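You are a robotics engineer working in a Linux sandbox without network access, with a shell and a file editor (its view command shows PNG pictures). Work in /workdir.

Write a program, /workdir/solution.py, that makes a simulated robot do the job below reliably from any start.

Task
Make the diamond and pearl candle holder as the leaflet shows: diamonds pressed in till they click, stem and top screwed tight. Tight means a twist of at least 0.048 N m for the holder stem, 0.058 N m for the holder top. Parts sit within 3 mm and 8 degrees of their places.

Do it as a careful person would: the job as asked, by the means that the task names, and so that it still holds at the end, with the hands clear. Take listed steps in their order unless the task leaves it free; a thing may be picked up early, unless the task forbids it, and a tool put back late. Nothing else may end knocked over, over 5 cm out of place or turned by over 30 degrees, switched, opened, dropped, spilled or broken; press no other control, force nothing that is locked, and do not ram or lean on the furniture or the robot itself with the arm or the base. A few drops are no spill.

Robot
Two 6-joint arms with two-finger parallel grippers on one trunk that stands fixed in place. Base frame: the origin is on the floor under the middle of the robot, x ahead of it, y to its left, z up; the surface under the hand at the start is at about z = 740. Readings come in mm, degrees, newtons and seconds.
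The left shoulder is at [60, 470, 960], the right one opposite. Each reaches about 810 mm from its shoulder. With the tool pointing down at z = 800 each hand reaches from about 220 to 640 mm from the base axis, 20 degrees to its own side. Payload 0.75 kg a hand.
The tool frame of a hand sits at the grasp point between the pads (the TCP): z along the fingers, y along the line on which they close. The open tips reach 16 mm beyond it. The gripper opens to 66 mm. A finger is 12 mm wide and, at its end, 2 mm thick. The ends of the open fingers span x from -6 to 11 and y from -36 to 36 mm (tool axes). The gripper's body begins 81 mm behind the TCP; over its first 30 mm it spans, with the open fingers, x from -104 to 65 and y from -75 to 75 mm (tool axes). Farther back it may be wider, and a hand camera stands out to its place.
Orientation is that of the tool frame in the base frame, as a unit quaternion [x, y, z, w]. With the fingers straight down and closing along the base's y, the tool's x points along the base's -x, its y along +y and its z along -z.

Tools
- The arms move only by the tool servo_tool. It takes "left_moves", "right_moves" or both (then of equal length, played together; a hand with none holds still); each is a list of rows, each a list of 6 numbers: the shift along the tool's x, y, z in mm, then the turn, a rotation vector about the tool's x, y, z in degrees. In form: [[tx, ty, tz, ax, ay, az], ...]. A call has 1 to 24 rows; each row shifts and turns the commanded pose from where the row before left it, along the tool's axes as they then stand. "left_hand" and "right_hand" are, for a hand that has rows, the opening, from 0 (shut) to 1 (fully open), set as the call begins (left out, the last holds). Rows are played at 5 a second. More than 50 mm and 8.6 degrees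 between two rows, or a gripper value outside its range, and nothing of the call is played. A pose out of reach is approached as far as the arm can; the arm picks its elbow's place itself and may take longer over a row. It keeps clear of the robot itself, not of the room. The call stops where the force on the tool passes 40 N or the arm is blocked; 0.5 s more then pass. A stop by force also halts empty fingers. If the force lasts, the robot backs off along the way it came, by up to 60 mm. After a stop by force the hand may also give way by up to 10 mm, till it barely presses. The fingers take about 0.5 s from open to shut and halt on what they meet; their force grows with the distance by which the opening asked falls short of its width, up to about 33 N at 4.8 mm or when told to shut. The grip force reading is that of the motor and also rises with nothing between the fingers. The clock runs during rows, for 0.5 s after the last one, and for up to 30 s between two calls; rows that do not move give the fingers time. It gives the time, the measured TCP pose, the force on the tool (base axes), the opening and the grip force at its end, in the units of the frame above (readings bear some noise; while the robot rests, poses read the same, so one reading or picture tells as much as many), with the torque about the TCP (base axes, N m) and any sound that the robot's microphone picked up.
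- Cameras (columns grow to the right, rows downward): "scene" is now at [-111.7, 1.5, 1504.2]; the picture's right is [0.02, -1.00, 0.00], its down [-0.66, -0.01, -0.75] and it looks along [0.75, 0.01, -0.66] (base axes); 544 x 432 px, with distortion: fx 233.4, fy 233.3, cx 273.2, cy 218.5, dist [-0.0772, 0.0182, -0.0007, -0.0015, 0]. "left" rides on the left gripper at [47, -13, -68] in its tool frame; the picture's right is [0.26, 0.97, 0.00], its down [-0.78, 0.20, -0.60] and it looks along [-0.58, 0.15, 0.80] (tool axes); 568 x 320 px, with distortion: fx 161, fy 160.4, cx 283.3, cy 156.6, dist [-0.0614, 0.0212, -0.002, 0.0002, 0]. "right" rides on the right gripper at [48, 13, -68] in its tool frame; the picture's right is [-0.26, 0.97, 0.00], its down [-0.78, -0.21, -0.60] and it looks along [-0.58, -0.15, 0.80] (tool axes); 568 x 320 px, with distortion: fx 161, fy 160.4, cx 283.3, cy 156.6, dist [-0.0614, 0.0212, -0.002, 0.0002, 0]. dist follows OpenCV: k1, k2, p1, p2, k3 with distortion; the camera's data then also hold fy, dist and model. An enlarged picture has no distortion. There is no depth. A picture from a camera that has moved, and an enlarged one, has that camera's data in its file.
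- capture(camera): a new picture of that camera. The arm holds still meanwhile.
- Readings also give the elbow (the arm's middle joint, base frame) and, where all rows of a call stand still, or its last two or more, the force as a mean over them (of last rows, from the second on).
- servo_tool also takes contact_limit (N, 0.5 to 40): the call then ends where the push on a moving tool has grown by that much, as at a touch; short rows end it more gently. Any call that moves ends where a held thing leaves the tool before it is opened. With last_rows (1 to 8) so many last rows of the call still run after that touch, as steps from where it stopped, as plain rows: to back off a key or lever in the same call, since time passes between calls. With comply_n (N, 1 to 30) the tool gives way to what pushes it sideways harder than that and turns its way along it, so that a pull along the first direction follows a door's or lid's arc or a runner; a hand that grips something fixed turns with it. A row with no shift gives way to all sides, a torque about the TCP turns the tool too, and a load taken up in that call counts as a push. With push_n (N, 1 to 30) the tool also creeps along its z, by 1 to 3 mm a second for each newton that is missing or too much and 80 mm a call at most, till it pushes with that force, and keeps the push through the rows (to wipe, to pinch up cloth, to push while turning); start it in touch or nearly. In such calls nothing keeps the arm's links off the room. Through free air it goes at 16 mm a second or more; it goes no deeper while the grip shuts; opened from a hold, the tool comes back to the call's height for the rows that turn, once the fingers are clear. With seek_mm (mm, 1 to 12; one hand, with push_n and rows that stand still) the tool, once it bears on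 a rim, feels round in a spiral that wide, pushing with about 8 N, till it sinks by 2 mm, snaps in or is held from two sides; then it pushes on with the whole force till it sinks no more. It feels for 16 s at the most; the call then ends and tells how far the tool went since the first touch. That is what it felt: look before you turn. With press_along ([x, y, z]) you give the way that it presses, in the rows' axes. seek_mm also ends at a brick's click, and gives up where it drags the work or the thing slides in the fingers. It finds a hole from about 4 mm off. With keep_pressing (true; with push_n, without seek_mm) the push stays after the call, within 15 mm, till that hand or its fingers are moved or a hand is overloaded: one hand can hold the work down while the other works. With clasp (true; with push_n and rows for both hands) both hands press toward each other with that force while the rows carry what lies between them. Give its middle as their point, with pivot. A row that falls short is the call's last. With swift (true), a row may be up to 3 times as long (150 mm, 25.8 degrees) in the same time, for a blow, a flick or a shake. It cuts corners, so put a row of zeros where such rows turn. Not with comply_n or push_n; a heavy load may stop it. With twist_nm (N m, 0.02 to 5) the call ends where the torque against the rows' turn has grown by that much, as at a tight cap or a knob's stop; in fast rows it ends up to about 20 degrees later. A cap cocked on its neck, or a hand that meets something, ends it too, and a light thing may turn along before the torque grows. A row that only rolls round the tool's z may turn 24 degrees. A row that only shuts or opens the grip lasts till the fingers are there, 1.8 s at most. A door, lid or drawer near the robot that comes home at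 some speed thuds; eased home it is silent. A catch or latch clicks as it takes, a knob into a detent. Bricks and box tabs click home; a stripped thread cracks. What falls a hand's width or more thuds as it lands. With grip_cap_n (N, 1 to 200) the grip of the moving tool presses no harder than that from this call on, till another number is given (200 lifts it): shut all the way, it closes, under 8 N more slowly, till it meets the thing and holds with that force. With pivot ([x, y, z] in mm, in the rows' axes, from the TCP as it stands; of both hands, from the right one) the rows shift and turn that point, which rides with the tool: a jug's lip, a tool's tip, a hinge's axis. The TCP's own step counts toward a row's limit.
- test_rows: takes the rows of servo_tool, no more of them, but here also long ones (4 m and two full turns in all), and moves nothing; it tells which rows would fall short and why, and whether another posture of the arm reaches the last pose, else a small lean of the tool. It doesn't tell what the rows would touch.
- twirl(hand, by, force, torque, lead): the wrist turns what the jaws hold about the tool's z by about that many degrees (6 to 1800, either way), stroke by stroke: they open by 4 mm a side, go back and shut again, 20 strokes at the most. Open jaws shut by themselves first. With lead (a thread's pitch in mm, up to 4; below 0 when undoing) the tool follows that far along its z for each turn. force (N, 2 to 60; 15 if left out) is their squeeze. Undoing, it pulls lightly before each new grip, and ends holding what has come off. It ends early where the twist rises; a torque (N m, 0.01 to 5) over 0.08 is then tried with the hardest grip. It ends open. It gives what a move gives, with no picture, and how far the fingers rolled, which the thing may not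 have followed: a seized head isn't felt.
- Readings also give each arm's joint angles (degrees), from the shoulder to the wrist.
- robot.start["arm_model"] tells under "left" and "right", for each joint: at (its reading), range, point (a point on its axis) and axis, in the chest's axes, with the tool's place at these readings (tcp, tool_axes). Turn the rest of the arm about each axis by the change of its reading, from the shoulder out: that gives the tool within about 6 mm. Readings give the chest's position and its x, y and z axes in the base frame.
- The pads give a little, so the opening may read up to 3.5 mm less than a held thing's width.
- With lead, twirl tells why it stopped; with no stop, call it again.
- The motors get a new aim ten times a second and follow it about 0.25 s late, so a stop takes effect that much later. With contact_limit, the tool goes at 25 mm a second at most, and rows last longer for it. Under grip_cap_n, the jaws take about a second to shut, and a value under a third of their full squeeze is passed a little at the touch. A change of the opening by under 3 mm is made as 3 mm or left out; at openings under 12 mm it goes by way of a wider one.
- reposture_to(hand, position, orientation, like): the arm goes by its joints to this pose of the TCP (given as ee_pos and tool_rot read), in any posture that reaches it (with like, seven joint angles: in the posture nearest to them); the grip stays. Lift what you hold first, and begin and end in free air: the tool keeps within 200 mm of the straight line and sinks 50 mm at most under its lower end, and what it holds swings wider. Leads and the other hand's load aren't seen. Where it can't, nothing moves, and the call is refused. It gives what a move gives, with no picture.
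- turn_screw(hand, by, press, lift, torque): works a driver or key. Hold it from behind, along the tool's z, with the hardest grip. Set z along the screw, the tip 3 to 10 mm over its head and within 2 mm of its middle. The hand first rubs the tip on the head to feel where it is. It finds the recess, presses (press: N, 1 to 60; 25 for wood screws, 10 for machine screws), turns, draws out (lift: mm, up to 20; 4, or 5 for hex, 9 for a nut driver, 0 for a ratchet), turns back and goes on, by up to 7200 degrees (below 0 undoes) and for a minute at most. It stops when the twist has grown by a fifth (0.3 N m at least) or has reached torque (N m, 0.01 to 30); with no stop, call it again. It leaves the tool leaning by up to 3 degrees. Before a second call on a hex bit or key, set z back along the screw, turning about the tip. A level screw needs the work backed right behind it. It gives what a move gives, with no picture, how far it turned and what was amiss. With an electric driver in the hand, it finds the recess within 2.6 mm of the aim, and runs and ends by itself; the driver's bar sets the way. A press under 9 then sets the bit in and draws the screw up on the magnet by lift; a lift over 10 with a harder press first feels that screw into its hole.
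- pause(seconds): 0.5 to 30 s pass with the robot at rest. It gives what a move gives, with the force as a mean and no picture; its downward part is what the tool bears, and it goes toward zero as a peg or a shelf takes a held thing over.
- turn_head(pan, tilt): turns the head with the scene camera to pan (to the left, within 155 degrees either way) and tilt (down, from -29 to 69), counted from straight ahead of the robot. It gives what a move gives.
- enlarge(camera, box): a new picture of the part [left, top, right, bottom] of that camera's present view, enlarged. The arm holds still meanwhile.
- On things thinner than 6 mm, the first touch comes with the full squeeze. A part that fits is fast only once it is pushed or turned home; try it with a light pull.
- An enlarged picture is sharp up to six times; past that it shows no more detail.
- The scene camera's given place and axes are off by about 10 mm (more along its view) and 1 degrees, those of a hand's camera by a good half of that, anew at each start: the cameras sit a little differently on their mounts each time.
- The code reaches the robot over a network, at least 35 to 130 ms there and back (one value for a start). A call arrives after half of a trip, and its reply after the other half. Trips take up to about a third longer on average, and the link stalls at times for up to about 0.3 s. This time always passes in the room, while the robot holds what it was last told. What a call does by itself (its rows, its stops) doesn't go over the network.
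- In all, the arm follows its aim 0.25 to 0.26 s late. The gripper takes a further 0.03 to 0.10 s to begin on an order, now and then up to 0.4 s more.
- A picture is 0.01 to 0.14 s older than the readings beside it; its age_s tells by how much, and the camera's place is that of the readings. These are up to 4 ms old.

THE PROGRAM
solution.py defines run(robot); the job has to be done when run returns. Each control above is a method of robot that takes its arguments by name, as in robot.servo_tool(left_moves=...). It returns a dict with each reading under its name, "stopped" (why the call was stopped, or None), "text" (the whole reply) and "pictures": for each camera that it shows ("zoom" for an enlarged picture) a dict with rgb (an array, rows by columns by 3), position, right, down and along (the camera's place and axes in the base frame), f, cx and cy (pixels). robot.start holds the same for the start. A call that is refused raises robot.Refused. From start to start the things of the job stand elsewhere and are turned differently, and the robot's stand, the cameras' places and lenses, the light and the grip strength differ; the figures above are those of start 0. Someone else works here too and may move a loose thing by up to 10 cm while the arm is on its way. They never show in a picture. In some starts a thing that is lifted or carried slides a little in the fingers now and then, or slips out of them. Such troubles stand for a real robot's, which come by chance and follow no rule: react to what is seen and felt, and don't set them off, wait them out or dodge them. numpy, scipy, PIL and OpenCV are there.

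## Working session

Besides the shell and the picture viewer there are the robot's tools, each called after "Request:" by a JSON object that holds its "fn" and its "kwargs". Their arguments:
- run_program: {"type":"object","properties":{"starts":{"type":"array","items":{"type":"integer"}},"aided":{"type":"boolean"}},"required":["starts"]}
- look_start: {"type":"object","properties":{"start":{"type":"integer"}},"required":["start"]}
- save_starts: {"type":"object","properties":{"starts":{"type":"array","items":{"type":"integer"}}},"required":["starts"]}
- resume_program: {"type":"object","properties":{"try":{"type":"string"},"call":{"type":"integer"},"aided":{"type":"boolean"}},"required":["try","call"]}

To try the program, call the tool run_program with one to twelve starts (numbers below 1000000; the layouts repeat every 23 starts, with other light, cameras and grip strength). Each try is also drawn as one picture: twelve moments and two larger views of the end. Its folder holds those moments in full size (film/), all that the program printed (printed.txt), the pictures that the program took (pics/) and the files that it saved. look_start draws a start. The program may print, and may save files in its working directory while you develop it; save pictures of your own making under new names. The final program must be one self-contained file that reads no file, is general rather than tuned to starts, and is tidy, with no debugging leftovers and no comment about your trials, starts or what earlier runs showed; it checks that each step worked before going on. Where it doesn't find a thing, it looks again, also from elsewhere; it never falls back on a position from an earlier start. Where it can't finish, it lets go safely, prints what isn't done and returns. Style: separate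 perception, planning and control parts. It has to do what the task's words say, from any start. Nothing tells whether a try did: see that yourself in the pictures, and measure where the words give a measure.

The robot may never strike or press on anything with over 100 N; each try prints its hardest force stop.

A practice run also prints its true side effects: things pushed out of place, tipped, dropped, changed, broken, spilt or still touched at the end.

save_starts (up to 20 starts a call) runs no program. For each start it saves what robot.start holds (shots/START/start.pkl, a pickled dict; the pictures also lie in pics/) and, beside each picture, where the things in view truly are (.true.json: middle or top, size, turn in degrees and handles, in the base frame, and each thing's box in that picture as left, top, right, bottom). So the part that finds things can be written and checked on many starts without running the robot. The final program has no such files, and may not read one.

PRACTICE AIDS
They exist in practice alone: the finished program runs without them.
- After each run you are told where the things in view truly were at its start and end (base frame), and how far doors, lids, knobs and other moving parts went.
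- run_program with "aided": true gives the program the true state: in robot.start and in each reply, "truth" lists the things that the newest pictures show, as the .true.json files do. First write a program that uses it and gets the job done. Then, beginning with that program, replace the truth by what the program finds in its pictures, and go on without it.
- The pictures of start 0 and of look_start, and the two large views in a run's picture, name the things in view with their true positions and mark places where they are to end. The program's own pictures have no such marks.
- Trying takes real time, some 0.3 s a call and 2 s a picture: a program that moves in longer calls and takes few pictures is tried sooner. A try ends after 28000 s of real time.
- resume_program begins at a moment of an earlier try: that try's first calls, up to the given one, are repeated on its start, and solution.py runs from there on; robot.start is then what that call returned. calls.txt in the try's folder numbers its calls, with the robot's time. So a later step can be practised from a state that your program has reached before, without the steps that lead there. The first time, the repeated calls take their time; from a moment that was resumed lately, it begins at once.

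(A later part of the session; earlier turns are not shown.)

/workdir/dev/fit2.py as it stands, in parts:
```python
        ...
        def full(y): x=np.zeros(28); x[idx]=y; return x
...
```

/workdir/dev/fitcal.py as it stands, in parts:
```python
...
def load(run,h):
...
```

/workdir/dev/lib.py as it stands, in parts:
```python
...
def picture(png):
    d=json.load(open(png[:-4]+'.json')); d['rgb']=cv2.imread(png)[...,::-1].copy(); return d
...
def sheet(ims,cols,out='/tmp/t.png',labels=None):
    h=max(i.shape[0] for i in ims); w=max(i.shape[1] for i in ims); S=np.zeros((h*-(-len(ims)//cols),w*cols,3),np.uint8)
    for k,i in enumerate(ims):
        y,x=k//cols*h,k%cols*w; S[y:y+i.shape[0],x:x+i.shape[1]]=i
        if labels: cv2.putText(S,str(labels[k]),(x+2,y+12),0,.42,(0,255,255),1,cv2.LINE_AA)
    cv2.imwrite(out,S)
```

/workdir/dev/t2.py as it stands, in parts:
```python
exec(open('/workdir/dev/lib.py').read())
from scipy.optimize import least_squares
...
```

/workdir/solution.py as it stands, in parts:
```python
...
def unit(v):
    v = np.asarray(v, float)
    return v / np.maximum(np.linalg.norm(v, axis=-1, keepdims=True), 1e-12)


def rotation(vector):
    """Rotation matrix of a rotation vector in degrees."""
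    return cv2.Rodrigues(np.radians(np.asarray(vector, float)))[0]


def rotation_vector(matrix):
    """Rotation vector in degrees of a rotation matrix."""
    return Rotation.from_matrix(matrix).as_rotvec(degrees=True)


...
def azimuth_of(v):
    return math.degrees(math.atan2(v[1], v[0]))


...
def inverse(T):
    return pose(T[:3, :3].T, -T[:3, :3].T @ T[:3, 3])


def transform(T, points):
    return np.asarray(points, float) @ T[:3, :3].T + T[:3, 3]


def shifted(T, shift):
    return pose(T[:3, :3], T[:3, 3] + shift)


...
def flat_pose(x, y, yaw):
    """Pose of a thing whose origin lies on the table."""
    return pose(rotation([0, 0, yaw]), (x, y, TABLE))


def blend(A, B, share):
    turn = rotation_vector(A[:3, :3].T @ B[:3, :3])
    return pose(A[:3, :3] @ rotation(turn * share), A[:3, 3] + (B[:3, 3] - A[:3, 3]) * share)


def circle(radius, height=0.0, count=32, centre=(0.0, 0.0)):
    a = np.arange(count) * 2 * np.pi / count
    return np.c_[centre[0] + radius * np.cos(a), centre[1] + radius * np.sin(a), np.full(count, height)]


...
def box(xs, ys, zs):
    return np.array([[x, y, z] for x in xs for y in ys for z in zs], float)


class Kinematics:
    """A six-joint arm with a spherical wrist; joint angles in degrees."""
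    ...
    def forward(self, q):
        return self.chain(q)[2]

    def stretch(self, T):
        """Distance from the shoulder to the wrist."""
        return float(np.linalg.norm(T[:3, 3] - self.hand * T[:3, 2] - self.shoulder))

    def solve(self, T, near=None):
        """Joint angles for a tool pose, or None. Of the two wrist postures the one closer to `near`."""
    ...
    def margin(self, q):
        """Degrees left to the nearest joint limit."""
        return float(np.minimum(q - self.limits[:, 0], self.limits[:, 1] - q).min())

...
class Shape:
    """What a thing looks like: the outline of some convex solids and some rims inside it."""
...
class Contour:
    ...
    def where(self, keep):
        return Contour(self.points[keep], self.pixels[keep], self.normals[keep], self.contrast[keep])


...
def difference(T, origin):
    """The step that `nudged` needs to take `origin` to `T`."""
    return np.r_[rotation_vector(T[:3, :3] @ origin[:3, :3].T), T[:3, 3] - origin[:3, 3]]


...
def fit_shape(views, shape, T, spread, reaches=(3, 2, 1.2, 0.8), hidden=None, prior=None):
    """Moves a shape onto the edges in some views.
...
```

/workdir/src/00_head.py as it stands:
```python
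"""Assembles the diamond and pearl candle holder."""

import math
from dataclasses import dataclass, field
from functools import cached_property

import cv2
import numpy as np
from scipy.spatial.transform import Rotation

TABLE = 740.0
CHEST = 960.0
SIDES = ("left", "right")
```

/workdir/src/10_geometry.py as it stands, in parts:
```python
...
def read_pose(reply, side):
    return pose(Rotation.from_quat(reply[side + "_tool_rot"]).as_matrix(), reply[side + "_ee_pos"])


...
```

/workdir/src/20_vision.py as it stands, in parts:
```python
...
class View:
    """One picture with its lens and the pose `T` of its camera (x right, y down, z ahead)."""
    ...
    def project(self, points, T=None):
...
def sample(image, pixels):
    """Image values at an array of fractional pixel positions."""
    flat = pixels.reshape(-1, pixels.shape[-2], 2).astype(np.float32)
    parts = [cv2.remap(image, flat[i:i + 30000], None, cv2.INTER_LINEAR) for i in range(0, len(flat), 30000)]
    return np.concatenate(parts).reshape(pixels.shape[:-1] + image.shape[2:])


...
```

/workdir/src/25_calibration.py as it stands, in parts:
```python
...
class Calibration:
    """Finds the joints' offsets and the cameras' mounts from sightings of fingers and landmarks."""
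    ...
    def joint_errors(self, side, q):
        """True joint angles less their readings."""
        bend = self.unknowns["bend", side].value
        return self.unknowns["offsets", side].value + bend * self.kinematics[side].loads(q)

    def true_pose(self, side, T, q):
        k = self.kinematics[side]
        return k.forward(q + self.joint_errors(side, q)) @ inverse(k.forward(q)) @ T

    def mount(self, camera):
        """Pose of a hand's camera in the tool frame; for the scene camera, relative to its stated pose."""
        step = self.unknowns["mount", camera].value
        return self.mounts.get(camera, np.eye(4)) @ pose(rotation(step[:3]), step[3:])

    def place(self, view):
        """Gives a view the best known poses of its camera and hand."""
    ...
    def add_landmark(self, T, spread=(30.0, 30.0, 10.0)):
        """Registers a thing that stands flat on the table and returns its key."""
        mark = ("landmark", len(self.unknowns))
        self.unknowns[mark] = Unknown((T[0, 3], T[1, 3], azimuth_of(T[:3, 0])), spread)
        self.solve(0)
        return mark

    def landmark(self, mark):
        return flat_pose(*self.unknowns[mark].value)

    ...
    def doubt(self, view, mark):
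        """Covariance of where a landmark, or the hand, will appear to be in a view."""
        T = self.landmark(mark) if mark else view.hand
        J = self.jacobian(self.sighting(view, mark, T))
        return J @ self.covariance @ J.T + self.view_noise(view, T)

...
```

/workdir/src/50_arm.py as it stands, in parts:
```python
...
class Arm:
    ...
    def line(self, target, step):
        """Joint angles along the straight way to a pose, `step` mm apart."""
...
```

View /tmp/t.png

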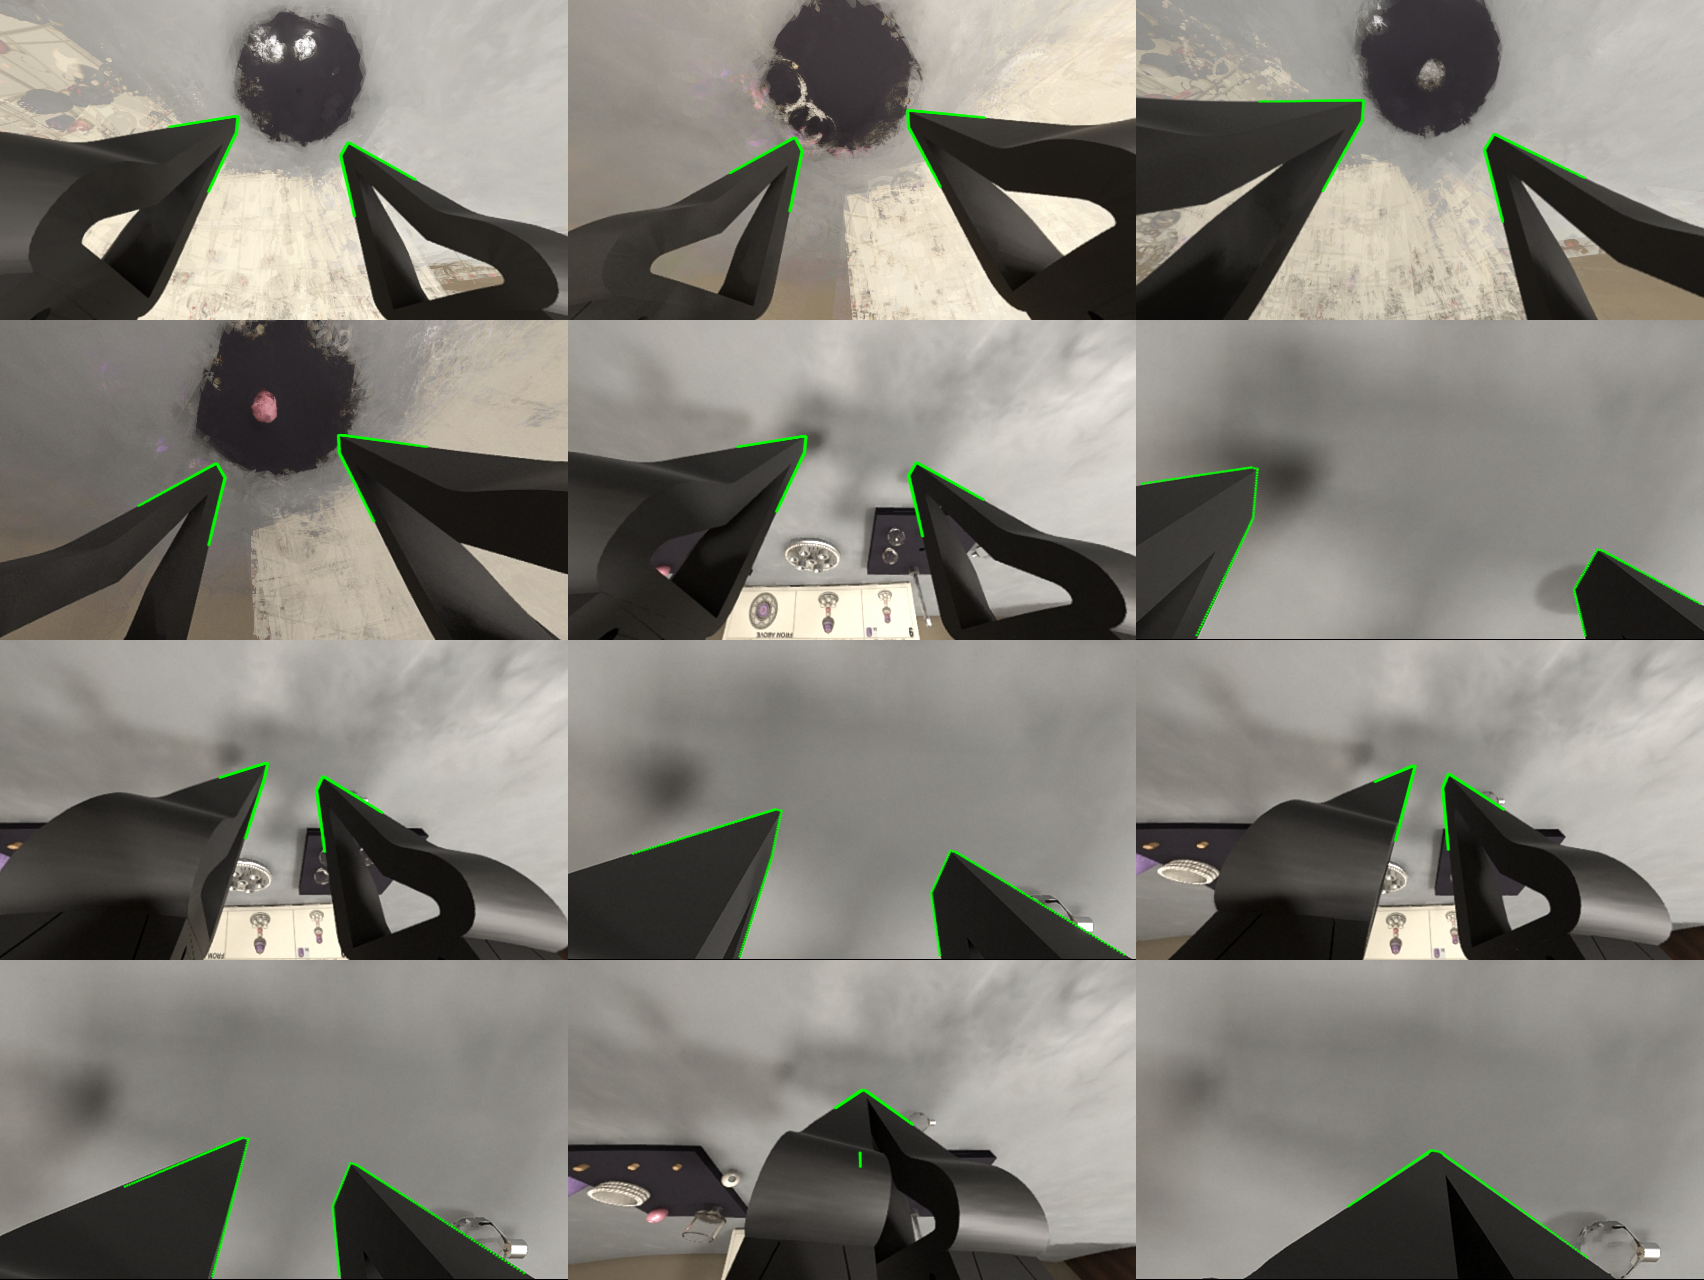

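```bash
cd /workdir; cat > dev/t3.py <<'EOF'
exec(open('/workdir/dev/lib.py').read())
ims=[]
for s in range(20):
    v=View(picture(f'shots/{s}/pics/000_scene.png'),'scene')
    xs=np.arange(950,100,-2.8); ys=np.arange(650,-650,-2.8); G=np.stack(np.meshgrid(xs,ys,indexing='ij'),-1); P=np.dstack([G,np.full(G.shape[:2],740.)])
    im=sample(v.rgb,v.project(P))[...,::-1].copy()
    for x in(200,400,600,700,800): cv2.line(im,(0,int((950-x)/2.8)),(25,int((950-x)/2.8)),(0,255,0)); cv2.putText(im,str(x),(26,int((950-x)/2.8)+4),0,.35,(0,255,0))
    for x in(700,800): im[int((950-x)/2.8),::4]=(0,0,255)
    ims.append(im)
sheet(ims,4,labels=range(20))
EOF
python3 dev/t3.py
```

```text
(no output)
```

View /tmp/t.png

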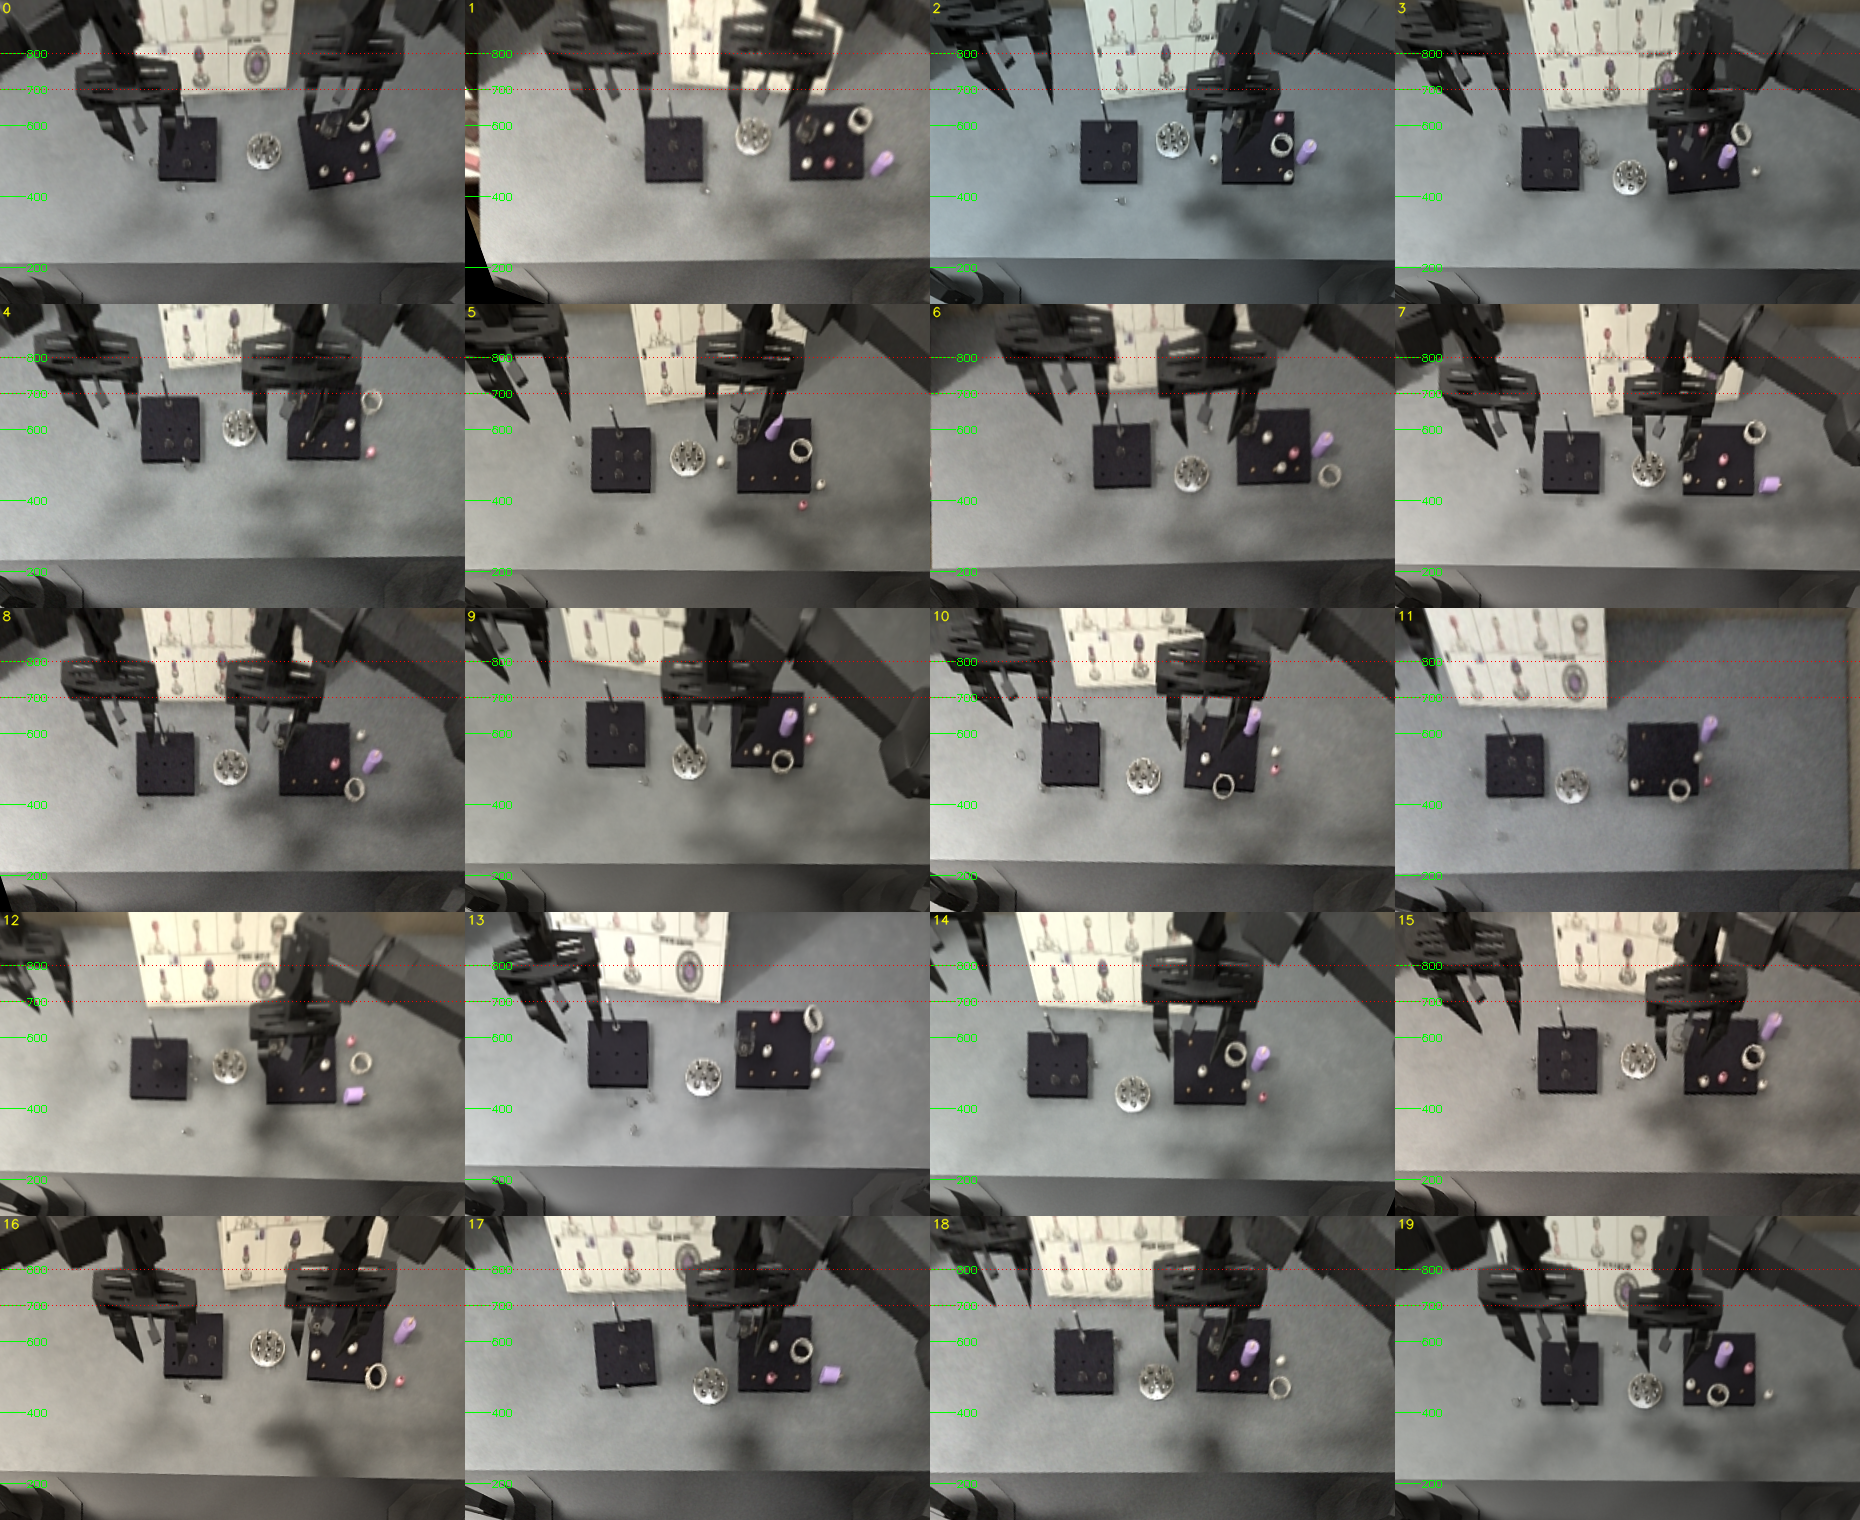

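```bash
cd /workdir; cat > src/15_hand.py <<'EOF'
# ======================================================================================
# The hand's own shape, in its tool frame
# ======================================================================================

OPENING = 66.0
TIP = 16.0
PAD_MIDDLE = 3.5
# Cross sections of a finger: z, its span in x, and its span outward from half the opening.
FINGER = np.array([
    (-81.0, -22.0, 22.0, 6.0, 28.0),
    (-60.0, -28.0, 28.0, 6.0, 30.0),
    (-45.0, -23.0, 24.0, 5.0, 26.0),
    (-30.0, -16.4, 18.9, 3.8, 18.9),
    (TIP, -1.2, 8.9, -0.15, 1.2),
])


def finger_section(z):
    return [np.interp(z, FINGER[:, 0], FINGER[:, k]) for k in (1, 2, 3, 4)]


def finger_distance(points, gap):
    """Approximate signed distance of points from the nearer finger."""
    x, y, z = points[..., 0], np.abs(points[..., 1]) - gap / 2, points[..., 2]
    low, high, inner, outer = finger_section(z)
    excess = np.stack([0.95 * np.maximum(low - x, x - high), np.maximum(inner - y, 0.94 * (y - outer)),
                       np.maximum(z - TIP, FINGER[0, 0] - z)])
    return np.linalg.norm(np.maximum(excess, 0), axis=0) + np.minimum(excess.max(0), 0)


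def finger_ends(gap):
    """The two fingers' wedge-shaped ends as convex solids."""
    end = np.vstack([box(s[1:3], s[3:5] + gap / 2, s[:1]) for s in FINGER[-2:]])
    return [end, end * [1, -1, 1]]


@lru_cache(maxsize=64)
def hand_spheres(side, gap):
    """Spheres (x, y, z, radius) that stand for the hand in collision tests."""
    points = []
    for z in (TIP, 12, 8, 4, 0, -5, -10, -16, -23, -30, -40, -50, -60, -70):
        low, high, inner, outer = finger_section(z)
        points.append(box(np.linspace(low, high, 3 if z > -20 else 4), (gap / 2 + inner, gap / 2 + outer), (z,)))
    finger = np.vstack(points)
    groups = [
        (np.vstack([finger, finger * [1, -1, 1]]), 0.0),
        (box((-12, 12), (-62, -31, 0, 31, 62), (-98,)), 19.0),
        (box((56,), (-15 if side == "left" else 15,), (-82,)), 22.0),
        (box((-80, -50), (0,), (-114,)), 32.0),
        (box((0,), (0,), (-135, -170, -205)), 48.0),
    ]
    return np.vstack([np.c_[p, np.full(len(p), r)] for p, r in groups])


EOF
cat > src/40_routes.py <<'EOF'
# ======================================================================================
# Planning: free space and routes
# ======================================================================================


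@dataclass
class Solid:
    """A box, or with `round` a cylinder about its z axis, given by half its sizes and a padding."""

    T: np.ndarray
    half: tuple
    round: bool = False
    padding: float = 0.0

    def distance(self, points):
        local = np.abs((points - self.T[:3, 3]) @ self.T[:3, :3])
        if self.round:
            excess = np.stack([np.hypot(local[:, 0], local[:, 1]) - self.half[0], local[:, 2] - self.half[2]])
        else:
            excess = (local - self.half).T
        return np.sqrt((np.maximum(excess, 0) ** 2).sum(0)) + np.minimum(excess.max(0), 0) - self.padding


ROBOT_PLATE = Solid(pose(position=(0, 0, TABLE)), (195, 900, 105))


def clearance(spheres, T, solids):
    """How far spheres that ride with the pose T are from the table and from some solids."""
    centres, radii = transform(T, spheres[:, :3]), spheres[:, 3]
    least = float((centres[:, 2] - radii).min()) - TABLE
    for solid in solids:
        if np.linalg.norm(solid.T[:3, 3] - T[:3, 3]) - np.linalg.norm(solid.half) - solid.padding < 260 + least:
            least = min(least, float((solid.distance(centres) - radii).min()))
    return least


def posture(kinematics, T, stretch=592.0):
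    """Joint angles for a pose, if they are well away from the limits and from a straight wrist or elbow."""
    q = kinematics.solve(T) if kinematics.stretch(T) < stretch else None
    if q is None or q[4] < 18 or abs(q[3]) > 115 or kinematics.margin(q) < 6:
        return None
    return q


def raised(kinematics, q, height):
    """The posture with the tool at least that high, drawn in toward the shoulder if need be."""
    T = kinematics.forward(q)
    if T[2, 3] >= height:
        return q
    inward = unit((kinematics.shoulder - T[:3, 3]) * [1, 1, 0])
    for drawn in range(0, 200, 15):
        above = posture(kinematics, shifted(T, Z * (height - T[2, 3]) + inward * drawn))
        if above is not None and np.abs(above - q).max() < 90:
            return above
    return q - [0, math.degrees((height - T[2, 3]) / 500), 0, 0, 0, 0]


def joint_path(kinematics, corners, step=40.0, turn=7.5):
    """Joint angles, one for each row, through some postures."""
    path = []
    for a, b in zip(corners, corners[1:]):
        poses = [kinematics.forward(a + (b - a) * s) for s in np.linspace(0, 1, 7)]
        moves = [difference(B, A) for A, B in zip(poses, poses[1:])]
        count = math.ceil(6 * max(max(np.linalg.norm(m[3:]) / step, np.linalg.norm(m[:3]) / turn) for m in moves))
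        path += [a + (b - a) * k / count for k in range(1, count + 1)]
    return path


def plan_route(kinematics, start, goal, spheres, solids, margin=22.0):
    """The shortest of a few routes that keeps its distance, or failing that the safest of them."""
    ends = [kinematics.forward(q) for q in (start, goal)]
    rooms = [clearance(spheres, T, solids) for T in ends]

    def shortfall(q):
        T = kinematics.forward(q)
        wanted = min([margin] + [room - 1.5 + 0.2 * np.linalg.norm(T[:3, 3] - end[:3, 3]) for room, end in zip(rooms, ends)])
        return wanted - clearance(spheres, T, solids)

    options = []
    for height in (0, 70, 100, 130, 165, 200, 250):
        corners = [start] + [raised(kinematics, q, TABLE + height) for q in (start, goal)] + [goal]
        worst = max(map(shortfall, joint_path(kinematics, corners, 15.0, 7.5)), default=0.0)
        options.append((max(worst, 0.0) + height / 1000, corners))
        if worst <= 0:
            break
    return joint_path(kinematics, min(options, key=lambda option: option[0])[1])


EOF
cat > src/50_arm.py <<'EOF'
# ======================================================================================
# Control: the arms and cameras
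# ======================================================================================

STILL = [0.0] * 6


class Arm:
    """One arm, commanded in true poses: it makes up for its joints' offsets, sag and friction."""

    # How far a joint trails its command, in degrees: with the load (per N m) and against its travel.
    SAG = np.array([0.0, 0.136, 0.11, 0.6, 0.6, 0.0])
    DRAG = np.array([0.16, 0.17, 0.36, 0.18, 0.18, 0.2])
    DRAG_PER_LOAD = np.array([0.0, 0.077, 0.0, 0.0, 0.0, 0.0])

    def __init__(self, robot, side, calibration):
        self.robot, self.side, self.calibration = robot, side, calibration
        self.sign = 1 if side == "left" else -1
        self.kinematics = calibration.kinematics[side]
        self.trim = np.zeros((2, 6))
        self.take(robot.start)
        self.command = None

    def take(self, reply):
        """Takes over the readings of a reply."""
        name = self.side + "_"
        self.read_pose = read_pose(reply, self.side)
        self.read_joints = np.array(reply[name + "joint angles"])[Kinematics.JOINTS]
        self.gap = reply[name + "finger_gap"]
        self.force = np.array(reply.get(name + "mean force", reply[name + "force"]))
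        return reply

    @property
    def pose(self):
        return self.calibration.true_pose(self.side, self.read_pose, self.read_joints)

    @property
    def joints(self):
        rough = self.read_joints + self.calibration.joint_errors(self.side, self.read_joints)
        fine = self.kinematics.solve(self.pose, rough)
        return fine if fine is not None and np.abs(fine - rough).max() < 0.5 else rough

    def aim(self, q, way):
        """The pose to command so that the joints come to rest at q when they travel that way."""
        loads = self.kinematics.loads(q)
        trim = (self.trim[0] * (1 - way) + self.trim[1] * (1 + way)) / 2
        lead = way * (self.DRAG + self.DRAG_PER_LOAD * np.abs(loads)) - self.SAG * loads + trim
        return self.kinematics.forward(q - self.calibration.joint_errors(self.side, q) + lead)

    def rows_to(self, target):
        """Rows that take the commanded pose to `target`, rounded as the robot rounds them."""
        step = difference(target, self.command)
        rows = []
        for left in range(math.ceil(max(np.linalg.norm(step[3:]) / 48, np.linalg.norm(step[:3]) / 8.2, 1)), 0, -1):
            move = inverse(self.command) @ blend(self.command, target, 1 / left)
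            row = np.round(np.r_[move[:3, 3], rotation_vector(move[:3, :3])], 1)
            self.command = self.command @ pose(rotation(row[3:]), row[:3])
            rows.append(row.tolist())
        return rows

    def play(self, rows, gap=None, **options):
        """Plays rows, in as many calls as it takes, until one is stopped."""
        if gap is not None:
            options[self.side + "_hand"] = float(np.clip(gap / OPENING, 0, 1))
        for i in range(0, len(rows), 24):
            reply = self.take(self.robot.servo_tool(**{self.side + "_moves": rows[i:i + 24]}, **options))
            if reply["stopped"] or "push_n" in options:
                self.command = None
            if reply["stopped"]:
                break
        return reply

    def follow(self, path, gap=None, rest=0, learn=True, **options):
        """Goes through joint angles, one row each, and learns how far the joints trailed."""
        if self.command is None:
            self.synchronise()
        rows, before, way = [], self.joints, np.zeros(6)
        path = path or [before]
        overall = np.clip((path[-1] - before) / 0.08, -1, 1)
        for q in path:
            way = np.where(np.abs(q - before) > 0.08, np.sign(q - before), np.where(way != 0, way, overall))
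            rows += self.rows_to(self.aim(q, way))
            before = q
        reply = self.play(rows + [STILL] * rest, gap, **options)
        if learn and not reply["stopped"]:
            error = np.clip(path[-1] - self.joints, -0.5, 0.5)
            for k, share in enumerate(((1 - way) / 2, (1 + way) / 2)):
                self.trim[k] = np.clip(self.trim[k] + 0.6 * error * np.maximum(share, 0.3), -1.0, 1.0)
        return reply

    def line(self, target, step):
        """Joint angles along the straight way to a pose, `step` mm apart, as far as it is in reach."""
        start, q, path = self.pose, self.joints, []
        move = difference(target, start)
        count = math.ceil(max(np.linalg.norm(move[3:]) / step, np.linalg.norm(move[:3]) / min(step, 6), 1))
        for k in range(1, count + 1):
            q = self.kinematics.solve(blend(start, target, k / count), q)
            if q is None:
                break
            path.append(q)
        return path

    def move(self, target, step=4.0, **options):
        return self.follow(self.line(target, step), **{"rest": 1, **options})

    def synchronise(self):
        """Commands the pose at which the arm stands, after a call that has changed the command by itself."""
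        self.command = self.aim(self.joints, np.zeros(6))
        self.take(self.robot.reposture_to(
            hand=self.side, position=self.command[:3, 3].tolist(),
            orientation=Rotation.from_matrix(self.command[:3, :3]).as_quat().tolist()))

    def set_gap(self, gap, rows=4, **options):
        return self.play([STILL] * rows, gap, **options)

    def view(self, picture):
        return self.calibration.place(View(picture, self.side, self.read_pose[:3, 3], self.read_joints, self.gap))

    def capture(self):
        return self.view(self.robot.capture(camera=self.side)["pictures"][self.side])

    def zoom(self, points):
        """An enlarged picture that holds some points."""
        whole = self.view(self.robot.start["pictures"][self.side])
        whole.T = self.pose @ self.calibration.mount(self.side)
        return self.view(self.robot.enlarge(camera=self.side, box=zoom_box(whole, points))["pictures"]["zoom"])


def zoom_box(view, points):
    """The box of a whole picture, of the same proportions, to enlarge so as to see some points."""
    pixels = view.project(points)
    low, high, size = pixels.min(0), pixels.max(0), np.array([view.width, view.height], float)
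    extent = size * np.clip(((high - low) / size).max(), 1 / 6.5, 0.6)
    corner = np.clip((low + high - extent) / 2, 0, size - extent)
    return [int(round(c)) for c in (*corner, *(corner + extent))]


EOF
sed -i 's/from functools import cached_property/from functools import cached_property, lru_cache/' src/00_head.py
cat > dev/devlib.py <<'EOF'
import pickle as _pickle, time as _time
np.set_printoptions(precision=2,suppress=True,linewidth=200)
DOWN=np.diag([-1.,1,-1])
def ori(yaw=0,pitch=0,roll=0): return rotation([0,0,yaw])@DOWN@rotation([0,pitch,0])@rotation([roll,0,0])
_out=None
def P(*a):
    global _out
    if _out is None: _out=open('o.txt','w')
    print(*a,file=_out,flush=True)
def _strip(r):
    r=dict(r); r['pictures']={k:{a:b for a,b in p.items() if a!='rgb'} for k,p in (r.get('pictures') or {}).items()}; return r
class Logged:
    def __init__(s,robot):
        s._r=robot; s.start=robot.start; s.Refused=robot.Refused; s._f=open('log.pks','wb'); s.n=0; s.last=robot.start; s.truth=robot.start.get('truth'); s.time=0
        _pickle.dump(('start',{},_strip(robot.start)),s._f)
    def __getattr__(s,name):
        def call(**kw):
            s.n+=1
            try: r=getattr(s._r,name)(**kw)
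            except s.Refused as e:
                _pickle.dump((name,kw,str(e)),s._f); s._f.flush(); raise
            _pickle.dump((name,kw,_strip(r)),s._f); s._f.flush(); s.last=r; s.time=r.get('time',s.time)
            if r.get('truth') is not None: s.truth=r['truth']
            return r
        return call
EOF
cat > dev/ex.py <<'EOF'
DS=Shape([box((-85,85),(-80,80),(0,15))],contrast=1,spacing=4); PS=Shape([box((-100,100),(-100,100),(0,12))],contrast=1,spacing=4)
class Ex:
    def __init__(s,robot,state=None):
        s.robot=r=Logged(robot); s.C=Calibration(r.start); s.arms={h:Arm(r,h,s.C) for h in SIDES}; s.L,s.R=s.arms['left'],s.arms['right']
        s.solids=[ROBOT_PLATE,Solid(pose(position=(520,0,740)),(120,600,70))]
    def things(s,name):
        t=s.robot.truth; t=t['things'] if isinstance(t,dict) else t
        return [x for x in t if name in x['name']]
    def go(s,a,T,gap=None,solids=None):
        q=posture(a.kinematics,T,600); assert q is not None,T
        return a.follow(plan_route(a.kinematics,a.joints,q,hand_spheres(a.side,66),s.solids if solids is None else solids),gap,rest=1)
    def park(s,a): s.go(a,pose(ori(),[300,450*a.sign,980]))
    def aimed(s,a,point,dist,R,ray=(-.72,0,.69)):
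        return pose(R,np.array(point)-R@(s.C.mount(a.side)[:3,3]+unit(ray)*dist))
    def scene(s,tiles=True):
        r=s.robot; r.turn_head(pan=0,tilt=48); w=s.C.place(View(r.capture(camera='scene')['pictures']['scene'],'scene')); s.wide=w; s.all=list(r.truth or [])
        if tiles:
            for x in(370,590):
                for y in(320,0,-320):
                    r.enlarge(camera='scene',box=zoom_box(w,box((x-120,x+120),(y-190,y+190),(750,))))
    def marks(s):
        s.mark={}
        for h,n,S in(('left','diamond stand',DS),('right','pearl stand',PS)):
            t=s.things(n)[0]; s.mark[h]=(s.C.add_landmark(flat_pose(*t['centre'][:2],t['yaw']+90),(.3,.3,.3)),S)
    def sight(s,v,m,S):
        C=s.C; C.place(v); D=C.doubt(v,m); T=C.landmark(m); sd=np.sqrt(np.trace(D[3:,3:]))
        f=fit_shape([v],S,T,D*9,[r for r in(40,25,15,8,4) if r<5*sd]+[3,2,1.5]); f=fit_shape([v],S,f.T,(5,5,5,20,20,20),(2,1.5))
        P(v.camera,'sd %.1f sup %.2f n %d'%(sd,f.support,f.count),difference(f.T,T))
        if f.support>.45 and f.count>50: C.add(v,m,f)
    def calibrate(s,a,n=6):
        m,S=s.mark[a.side]; c=s.C.landmark(m)[:3,3]; base=azimuth_of(c-a.kinematics.shoulder); k=0
        for yaw,pitch,roll,d in((0,-35,0,260),(-70,-25,-10,230),(-140,-10,-10,240),(70,-25,15,220),(140,0,10,240),(0,-55,0,200),(30,-30,0,200),(-30,-30,0,200),(100,-20,20,220),(-100,-20,-20,220)):
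            T=s.aimed(a,c,d,ori(base+yaw,pitch,roll))
            if posture(a.kinematics,T) is None or T[2,3]<870: P('skip',yaw); continue
            s.go(a,T); v=a.capture(); s.sight(v,m,S); k+=1
            if k==n: break
        P([s.C.unknowns[k,a.side].value for k in('offsets','bend','mount')])
EOF
cat > dev/e6.py <<'EOF'
def run(robot):
    x=Ex(robot); r=x.robot
    for a in(x.L,x.R): x.park(a)
    x.scene(False); x.marks(); foot=np.array(x.things('foot')[0]['centre'])
    x.scene()
    for a in(x.L,x.R):
        x.calibrate(a,7)
        x.go(a,pose(ori(0,-20),[380,a.sign*300,900]))
        for g in(66,44,22,5):
            a.set_gap(g,5); a.zoom(transform(a.pose,box((0,),(-g/2-22,g/2+22),(-25,20))))
        a.set_gap(66); base=azimuth_of(foot-a.kinematics.shoulder)
        for yaw,pitch,d in((0,-45,140),(-40,-35,140),(0,-30,150),(40,-40,140)):
            T=x.aimed(a,foot,d,ori(base+yaw,pitch),(-.66,0,.75))
            if posture(a.kinematics,T) is None: continue
            x.go(a,T,solids=[Solid(pose(position=foot),(50,50,10),True)]+[Solid(pose(position=t['centre']),(30,30,45),True) for t in x.all if 'top' in t['name'] or 'stem' in t['name']]); a.zoom(circle(56,750,8,foot[:2]))
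        x.park(a)
    P(r.time)
EOF
cat > dev/xb.sh <<'EOF'
#!/bin/bash
# build an experiment on top of src (without the task's run)
cd /workdir; cat $(ls src/*.py | grep -v 90_) dev/devlib.py dev/ex.py "$@" > solution.py; python3 -m py_compile solution.py
EOF
dev/xb.sh dev/e6.py
```

```text
(no output)
```

Request:
{"fn": "run_program", "kwargs": {"starts": [2,3,11], "aided": true}}

```text
start 2: the program ran to its end; ended at 56 s after 47 calls; force stops 1, the hardest at 40 N; side effects: none; picture: runs/009_start2/film.png
truly, at the start (base frame, mm): holder foot middle [556.0, -10.0, 749.0], turned 133.0 degrees; large white pearl middle [495.0, -126.0, 751.0], turned 15.0 degrees; large pink pearl middle [600.0, -304.0, 762.0], turned 150.0 degrees; large white pearl middle [443.0, -329.0, 762.0], turned -2.0 degrees; pearl band middle [531.0, -312.0, 759.0], turned 88.0 degrees; votive candle middle [510.0, -379.0, 767.0], turned -112.0 degrees; large diamond middle [518.0, 331.0, 750.0], turned 153.0 degrees; large diamond middle [465.0, 170.0, 761.0], turned -90.0 degrees; large diamond middle [465.0, 118.0, 761.0], turned -90.0 degrees; large diamond middle [533.0, 278.0, 750.0], turned -50.0 degrees; large diamond middle [382.0, 137.0, 750.0], turned 90.0 degrees; large diamond middle [515.0, 118.0, 761.0], turned -90.0 degrees; holder stem middle [575.0, 170.0, 793.0], turned -90.0 degrees; holder top middle [593.0, -195.0, 776.0], turned -90.0 degrees; pearl stand middle [535.0, -250.0, 750.0], turned -90.0 degrees; diamond stand middle [520.0, 170.0, 747.0], turned -90.0 degrees
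truly, at the end (base frame, mm): holder foot middle [559.0, -7.0, 749.0], turned 130.0 degrees; large white pearl middle [495.0, -126.0, 751.0], turned 15.0 degrees; large pink pearl middle [600.0, -304.0, 762.0], turned 150.0 degrees; large white pearl middle [443.0, -329.0, 762.0], turned -2.0 degrees; pearl band middle [531.0, -312.0, 759.0], turned 88.0 degrees; votive candle middle [510.0, -379.0, 767.0], turned -112.0 degrees; large diamond middle [518.0, 331.0, 750.0], turned 153.0 degrees; large diamond middle [468.0, 163.0, 761.0], turned -90.0 degrees; large diamond middle [469.0, 112.0, 761.0], turned -91.0 degrees; large diamond middle [533.0, 278.0, 750.0], turned -50.0 degrees; large diamond middle [382.0, 137.0, 750.0], turned 90.0 degrees; large diamond middle [519.0, 112.0, 761.0], turned -91.0 degrees; holder stem middle [583.0, 161.0, 793.0], turned -90.0 degrees; holder top middle [593.0, -195.0, 776.0], turned -90.0 degrees; pearl stand middle [535.0, -250.0, 750.0], turned -90.0 degrees; diamond stand middle [523.0, 165.0, 747.0], turned -89.0 degrees

start 3: the program ran to its end; ended at 59 s after 45 calls; force stops 1, the hardest at 40 N; side effects: none; picture: runs/009_start3/film.png
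truly, at the start (base frame, mm): holder foot middle [469.0, -4.0, 749.0], turned -172.0 degrees; large white pearl middle [493.0, -123.0, 762.0], turned -108.0 degrees; large pink pearl middle [587.0, -206.0, 762.0], turned -138.0 degrees; large white pearl middle [483.0, -356.0, 750.0], turned 44.0 degrees; pearl band middle [584.0, -313.0, 755.0], turned 134.0 degrees; votive candle middle [506.0, -267.0, 779.0], turned 104.0 degrees; large diamond middle [599.0, 356.0, 749.0], turned -87.0 degrees; large diamond middle [465.0, 220.0, 761.0], turned -90.0 degrees; large diamond middle [465.0, 168.0, 761.0], turned -90.0 degrees; large diamond middle [457.0, 335.0, 749.0], turned 53.0 degrees; large diamond middle [626.0, 168.0, 753.0], turned -34.0 degrees; large diamond middle [515.0, 168.0, 761.0], turned -90.0 degrees; holder stem middle [575.0, 220.0, 793.0], turned -90.0 degrees; holder top middle [520.0, 107.0, 764.0], turned -113.0 degrees; pearl stand middle [535.0, -203.0, 750.0], turned -85.0 degrees; diamond stand middle [520.0, 220.0, 747.0], turned -90.0 degrees
truly, at the end (base frame, mm): holder foot middle [469.0, -4.0, 749.0], turned -172.0 degrees; large white pearl middle [493.0, -123.0, 762.0], turned -108.0 degrees; large pink pearl middle [587.0, -206.0, 762.0], turned -138.0 degrees; large white pearl middle [483.0, -356.0, 750.0], turned 44.0 degrees; pearl band middle [584.0, -313.0, 755.0], turned 134.0 degrees; votive candle middle [506.0, -267.0, 779.0], turned 104.0 degrees; large diamond middle [599.0, 356.0, 749.0], turned -87.0 degrees; large diamond middle [465.0, 220.0, 761.0], turned -90.0 degrees; large diamond middle [465.0, 168.0, 761.0], turned -90.0 degrees; large diamond middle [457.0, 335.0, 749.0], turned 53.0 degrees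; large diamond middle [626.0, 168.0, 753.0], turned -34.0 degrees; large diamond middle [515.0, 168.0, 761.0], turned -90.0 degrees; holder stem middle [575.0, 220.0, 793.0], turned -90.0 degrees; holder top middle [522.0, 113.0, 763.0], turned -114.0 degrees; diamond stand middle [520.0, 220.0, 747.0], turned -90.0 degrees; pearl stand middle [535.0, -203.0, 750.0], turned -85.0 degrees

start 11: the program crashed; ended at 6 s after 6 calls; force stops 0; side effects: none; picture: runs/009_start11/film.png
truly, at the start (base frame, mm): holder foot middle [463.0, 159.0, 749.0], turned 106.0 degrees; large white pearl middle [451.0, -18.0, 762.0], turned -54.0 degrees; large pink pearl middle [469.0, -225.0, 750.0], turned 172.0 degrees; large white pearl middle [525.0, -195.0, 762.0], turned 36.0 degrees; pearl band middle [436.0, -143.0, 759.0], turned -28.0 degrees; votive candle middle [605.0, -226.0, 767.0], turned 61.0 degrees; large diamond middle [326.0, 367.0, 750.0], turned 24.0 degrees; large diamond middle [412.0, 329.0, 753.0], turned 180.0 degrees; large diamond middle [465.0, 268.0, 761.0], turned -90.0 degrees; large diamond middle [504.0, 436.0, 750.0], turned 53.0 degrees; large diamond middle [515.0, 320.0, 761.0], turned -90.0 degrees; large diamond middle [515.0, 268.0, 761.0], turned -90.0 degrees; holder stem middle [575.0, 320.0, 793.0], turned -90.0 degrees; holder top middle [552.0, 25.0, 763.0], turned -148.0 degrees; diamond stand middle [520.0, 320.0, 747.0], turned -90.0 degrees
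truly, at the end (base frame, mm): holder foot middle [463.0, 159.0, 749.0], turned 106.0 degrees; large white pearl middle [451.0, -18.0, 762.0], turned -54.0 degrees; large pink pearl middle [469.0, -225.0, 750.0], turned 172.0 degrees; large white pearl middle [525.0, -195.0, 762.0], turned 36.0 degrees; pearl band middle [436.0, -143.0, 759.0], turned -28.0 degrees; votive candle middle [605.0, -226.0, 767.0], turned 61.0 degrees; large diamond middle [326.0, 367.0, 750.0], turned 24.0 degrees; large diamond middle [412.0, 329.0, 753.0], turned 180.0 degrees; large diamond middle [465.0, 268.0, 761.0], turned -90.0 degrees; large diamond middle [504.0, 436.0, 750.0], turned 53.0 degrees; large diamond middle [515.0, 320.0, 761.0], turned -90.0 degrees; large diamond middle [515.0, 268.0, 761.0], turned -90.0 degrees; holder stem middle [575.0, 320.0, 793.0], turned -90.0 degrees; holder top middle [552.0, 25.0, 763.0], turned -148.0 degrees; diamond stand middle [520.0, 320.0, 747.0], turned -90.0 degrees
Traceback (most recent call last):
  File "solution.py", line 946, in run
    x.scene(False); x.marks(); foot=np.array(x.things('foot')[0]['centre'])
                    ~~~~~~~^^
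  File "solution.py", line 929, in marks
    t=s.things(n)[0]; s.mark[h]=(s.C.add_landmark(flat_pose(*t['centre'][:2],t['yaw']+90),(.3,.3,.3)),S)
      ~~~~~~~~~~~^^^
IndexError: list index out of range
```

```bash
cd /workdir; ls runs; cat runs/*_start11/o.txt
```

```text
002_start0
003_start0
004_start0
005_start2
005_start7
006_start2
007_start2
008_start2
009_start11
009_start2
009_start3cat: 'runs/*_start11/o.txt': No such file or directory
```

```bash
cd /workdir; cat runs/009_start2/o.txt; cat runs/009_start2/calls.txt | cut -c1-200; cat >> dev/lib.py <<'EOF'
def load_log(run):
    out=[]; f=open(f'/workdir/runs/{run}/log.pks','rb')
    while 1:
        try: out.append(pickle.load(f))
        except EOFError: return out
def with_rgb(run,i,r):
    r=dict(r); r['pictures']={k:dict(p,rgb=cv2.imread(f'/workdir/runs/{run}/pics/{i:03d}_{k}.png')[...,::-1].copy()) for k,p in r['pictures'].items()}; return r
def run_views(run):
    L=load_log(run); st=with_rgb(run,0,L[0][2]); last=st; out=[]
    for i,(n,kw,r) in enumerate(L):
        if isinstance(r,str): continue
        if 'left_ee_pos' in r: last=r
        if n in('capture','enlarge'):
            h=kw['camera']; p=list(with_rgb(run,i,r)['pictures'].values())[0]
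            v=View(p,h) if h=='scene' else View(p,h,np.array(last[h+'_ee_pos']),np.array(last[h+'_joint angles'])[Kinematics.JOINTS],last[h+'_finger_gap'])
            v.i=i; v.zoomed=n=='enlarge'; v.truth=r.get('truth'); out.append(v)
    return st,out
EOF
python3 -c "
exec(open('/workdir/dev/lib.py').read())
for run in('009_start2','009_start3'):
  for i,(n,kw,r) in enumerate(load_log(run)):
    if r.get('stopped'): print(i,r['text'][:900])
"; ls runs/009_start2/pics | grep png | tr '\n' ' '
```

```text
skip 0
skip -70
skip -140
skip 70
skip 140
skip 0
skip 30
skip -30
skip 100
skip -100
[array([0., 0., 0., 0., 0., 0.]), array([0., 0., 0., 0., 0., 0.]), array([0., 0., 0., 0., 0., 0.])]
skip 0
skip -70
skip -140
skip 70
skip 140
skip 0
skip 30
skip -30
skip 100
skip -100
[array([0., 0., 0., 0., 0., 0.]), array([0., 0., 0., 0., 0., 0.]), array([0., 0., 0., 0., 0., 0.])]
56.0
1 0.8 s reposture_to
2 3.0 s servo_tool
3 3.7 s reposture_to
4 6.7 s servo_tool
5 7.9 s turn_head
6 8.0 s capture
7 9.1 s turn_head
8 9.1 s capture
9 9.2 s enlarge
10 9.3 s enlarge
11 9.4 s enlarge
12 9.5 s enlarge
13 9.6 s enlarge
14 9.6 s enlarge
15 11.6 s servo_tool
16 13.2 s servo_tool
17 13.3 s enlarge
18 15.1 s servo_tool
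19 15.1 s enlarge
20 16.9 s servo_tool
21 17.0 s enlarge
22 19.0 s servo_tool
23 19.1 s enlarge
24 21.0 s servo_tool
25 23.6 s servo_tool
26 23.7 s enlarge
27 26.9 s servo_tool
28 27.0 s enlarge
29 27.8 s reposture_to
30 32.2 s servo_tool
31 34.2 s servo_tool
32 35.8 s servo_tool
33 35.8 s enlarge
34 37.6 s servo_tool
35 37.7 s enlarge
36 39.5 s servo_tool
37 39.6 s enlarge
38 41.3 s servo_tool
39 41.4 s enlarge
40 43.2 s servo_tool
41 45.8 s servo_tool
42 45.9 s enlarge
43 48.9 s servo_tool
44 48.9 s enlarge
45 51.9 s servo_tool
46 52.0 s enlarge
47 56.0 s servo_tool
27 time: 26.9
left_ee_pos: [497.6, 4.8, 764.6]
left_tool_rot: [0.044, 0.936, -0.004, 0.35]
left_force: [-3.7, 5.7, 1.9]
left_wrist_torque: [0.0, -0.07, -0.11]
left_finger_gap: 66.1
left_grip_force: 0.1
left_joint angles: [56.1, 59.5, 0.0, 59.5, -48.0, 44.6, 81.2]
left_elbow: [221.0, 230.1, 1061.0]
right_ee_pos: [298.8, -448.4, 978.0]
right_tool_rot: [0.001, 1.0, 0.002, 0.003]
right_force: [3.6, 0.7, 1.8]
right_wrist_torque: [-0.02, 0.28, 0.01]
right_finger_gap: 66.1
right_grip_force: 0.0
right_joint angles: [5.1, -20.5, 0.0, 126.8, 0.2, 73.4, 5.1]
right_elbow: [10.9, -473.9, 1261.9]
left joints allow a turn about the tool's z of: [250.0, -90.0]
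chest position: [-0.0, 0.1, 960.2]
chest axes: [[1.0, 0.0, 0.0001], [0.0, 1.0, 0.0], [-0.0001, 0.0, 1.0]]
head pan, tilt: [-0.1, 48.0]
stops so far: 1, the hardest at 40 N
stopped in row 12 (left hand): the force on the tool passed its limit at 40 N 
42 time: 53.9
left_ee_pos: [298.8, 449.3, 979.2]
left_tool_rot: [-0.002, 1.0, -0.002, 0.001]
left_force: [1.2, 0.3, 1.1]
left_wrist_torque: [0.08, 0.23, -0.04]
left_finger_gap: 65.9
left_grip_force: 0.0
left_joint angles: [4.8, -20.4, 0.0, 126.5, 0.2, 73.8, 4.9]
left_elbow: [12.1, 473.9, 1261.9]
right_ee_pos: [484.3, -66.3, 761.2]
right_tool_rot: [-0.649, 0.677, 0.248, 0.243]
right_force: [-1.9, -2.4, 3.3]
right_wrist_torque: [-0.09, 0.08, 0.01]
right_finger_gap: 65.9
right_grip_force: 1.1
right_joint angles: [32.9, 51.1, 0.0, 78.0, 56.2, 40.6, -95.7]
right_elbow: [287.0, -323.1, 1101.9]
right joints allow a turn about the tool's z of: [270.0, -80.0]
chest position: [-0.1, -0.0, 959.9]
chest axes: [[1.0, 0.0001, 0.0001], [-0.0001, 1.0, 0.0], [-0.0001, 0.0, 1.0]]
head pan, tilt: [0.1, 48.1]
stops so far: 1, the hardest at 40 N
stopped in row 19 (right hand): the force on the tool passed its 
000_left.png 000_right.png 000_scene.png 007_scene.png 009_scene.png 010_zoom.png 011_zoom.png 012_zoom.png 013_zoom.png 014_zoom.png 015_zoom.png 018_zoom.png 021_zoom.png 023_zoom.png 025_zoom.png 029_zoom.png 032_zoom.png 038_zoom.png 041_zoom.png 043_zoom.png 045_zoom.png 049_zoom.png 052_zoom.png 054_zoom.png 
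```

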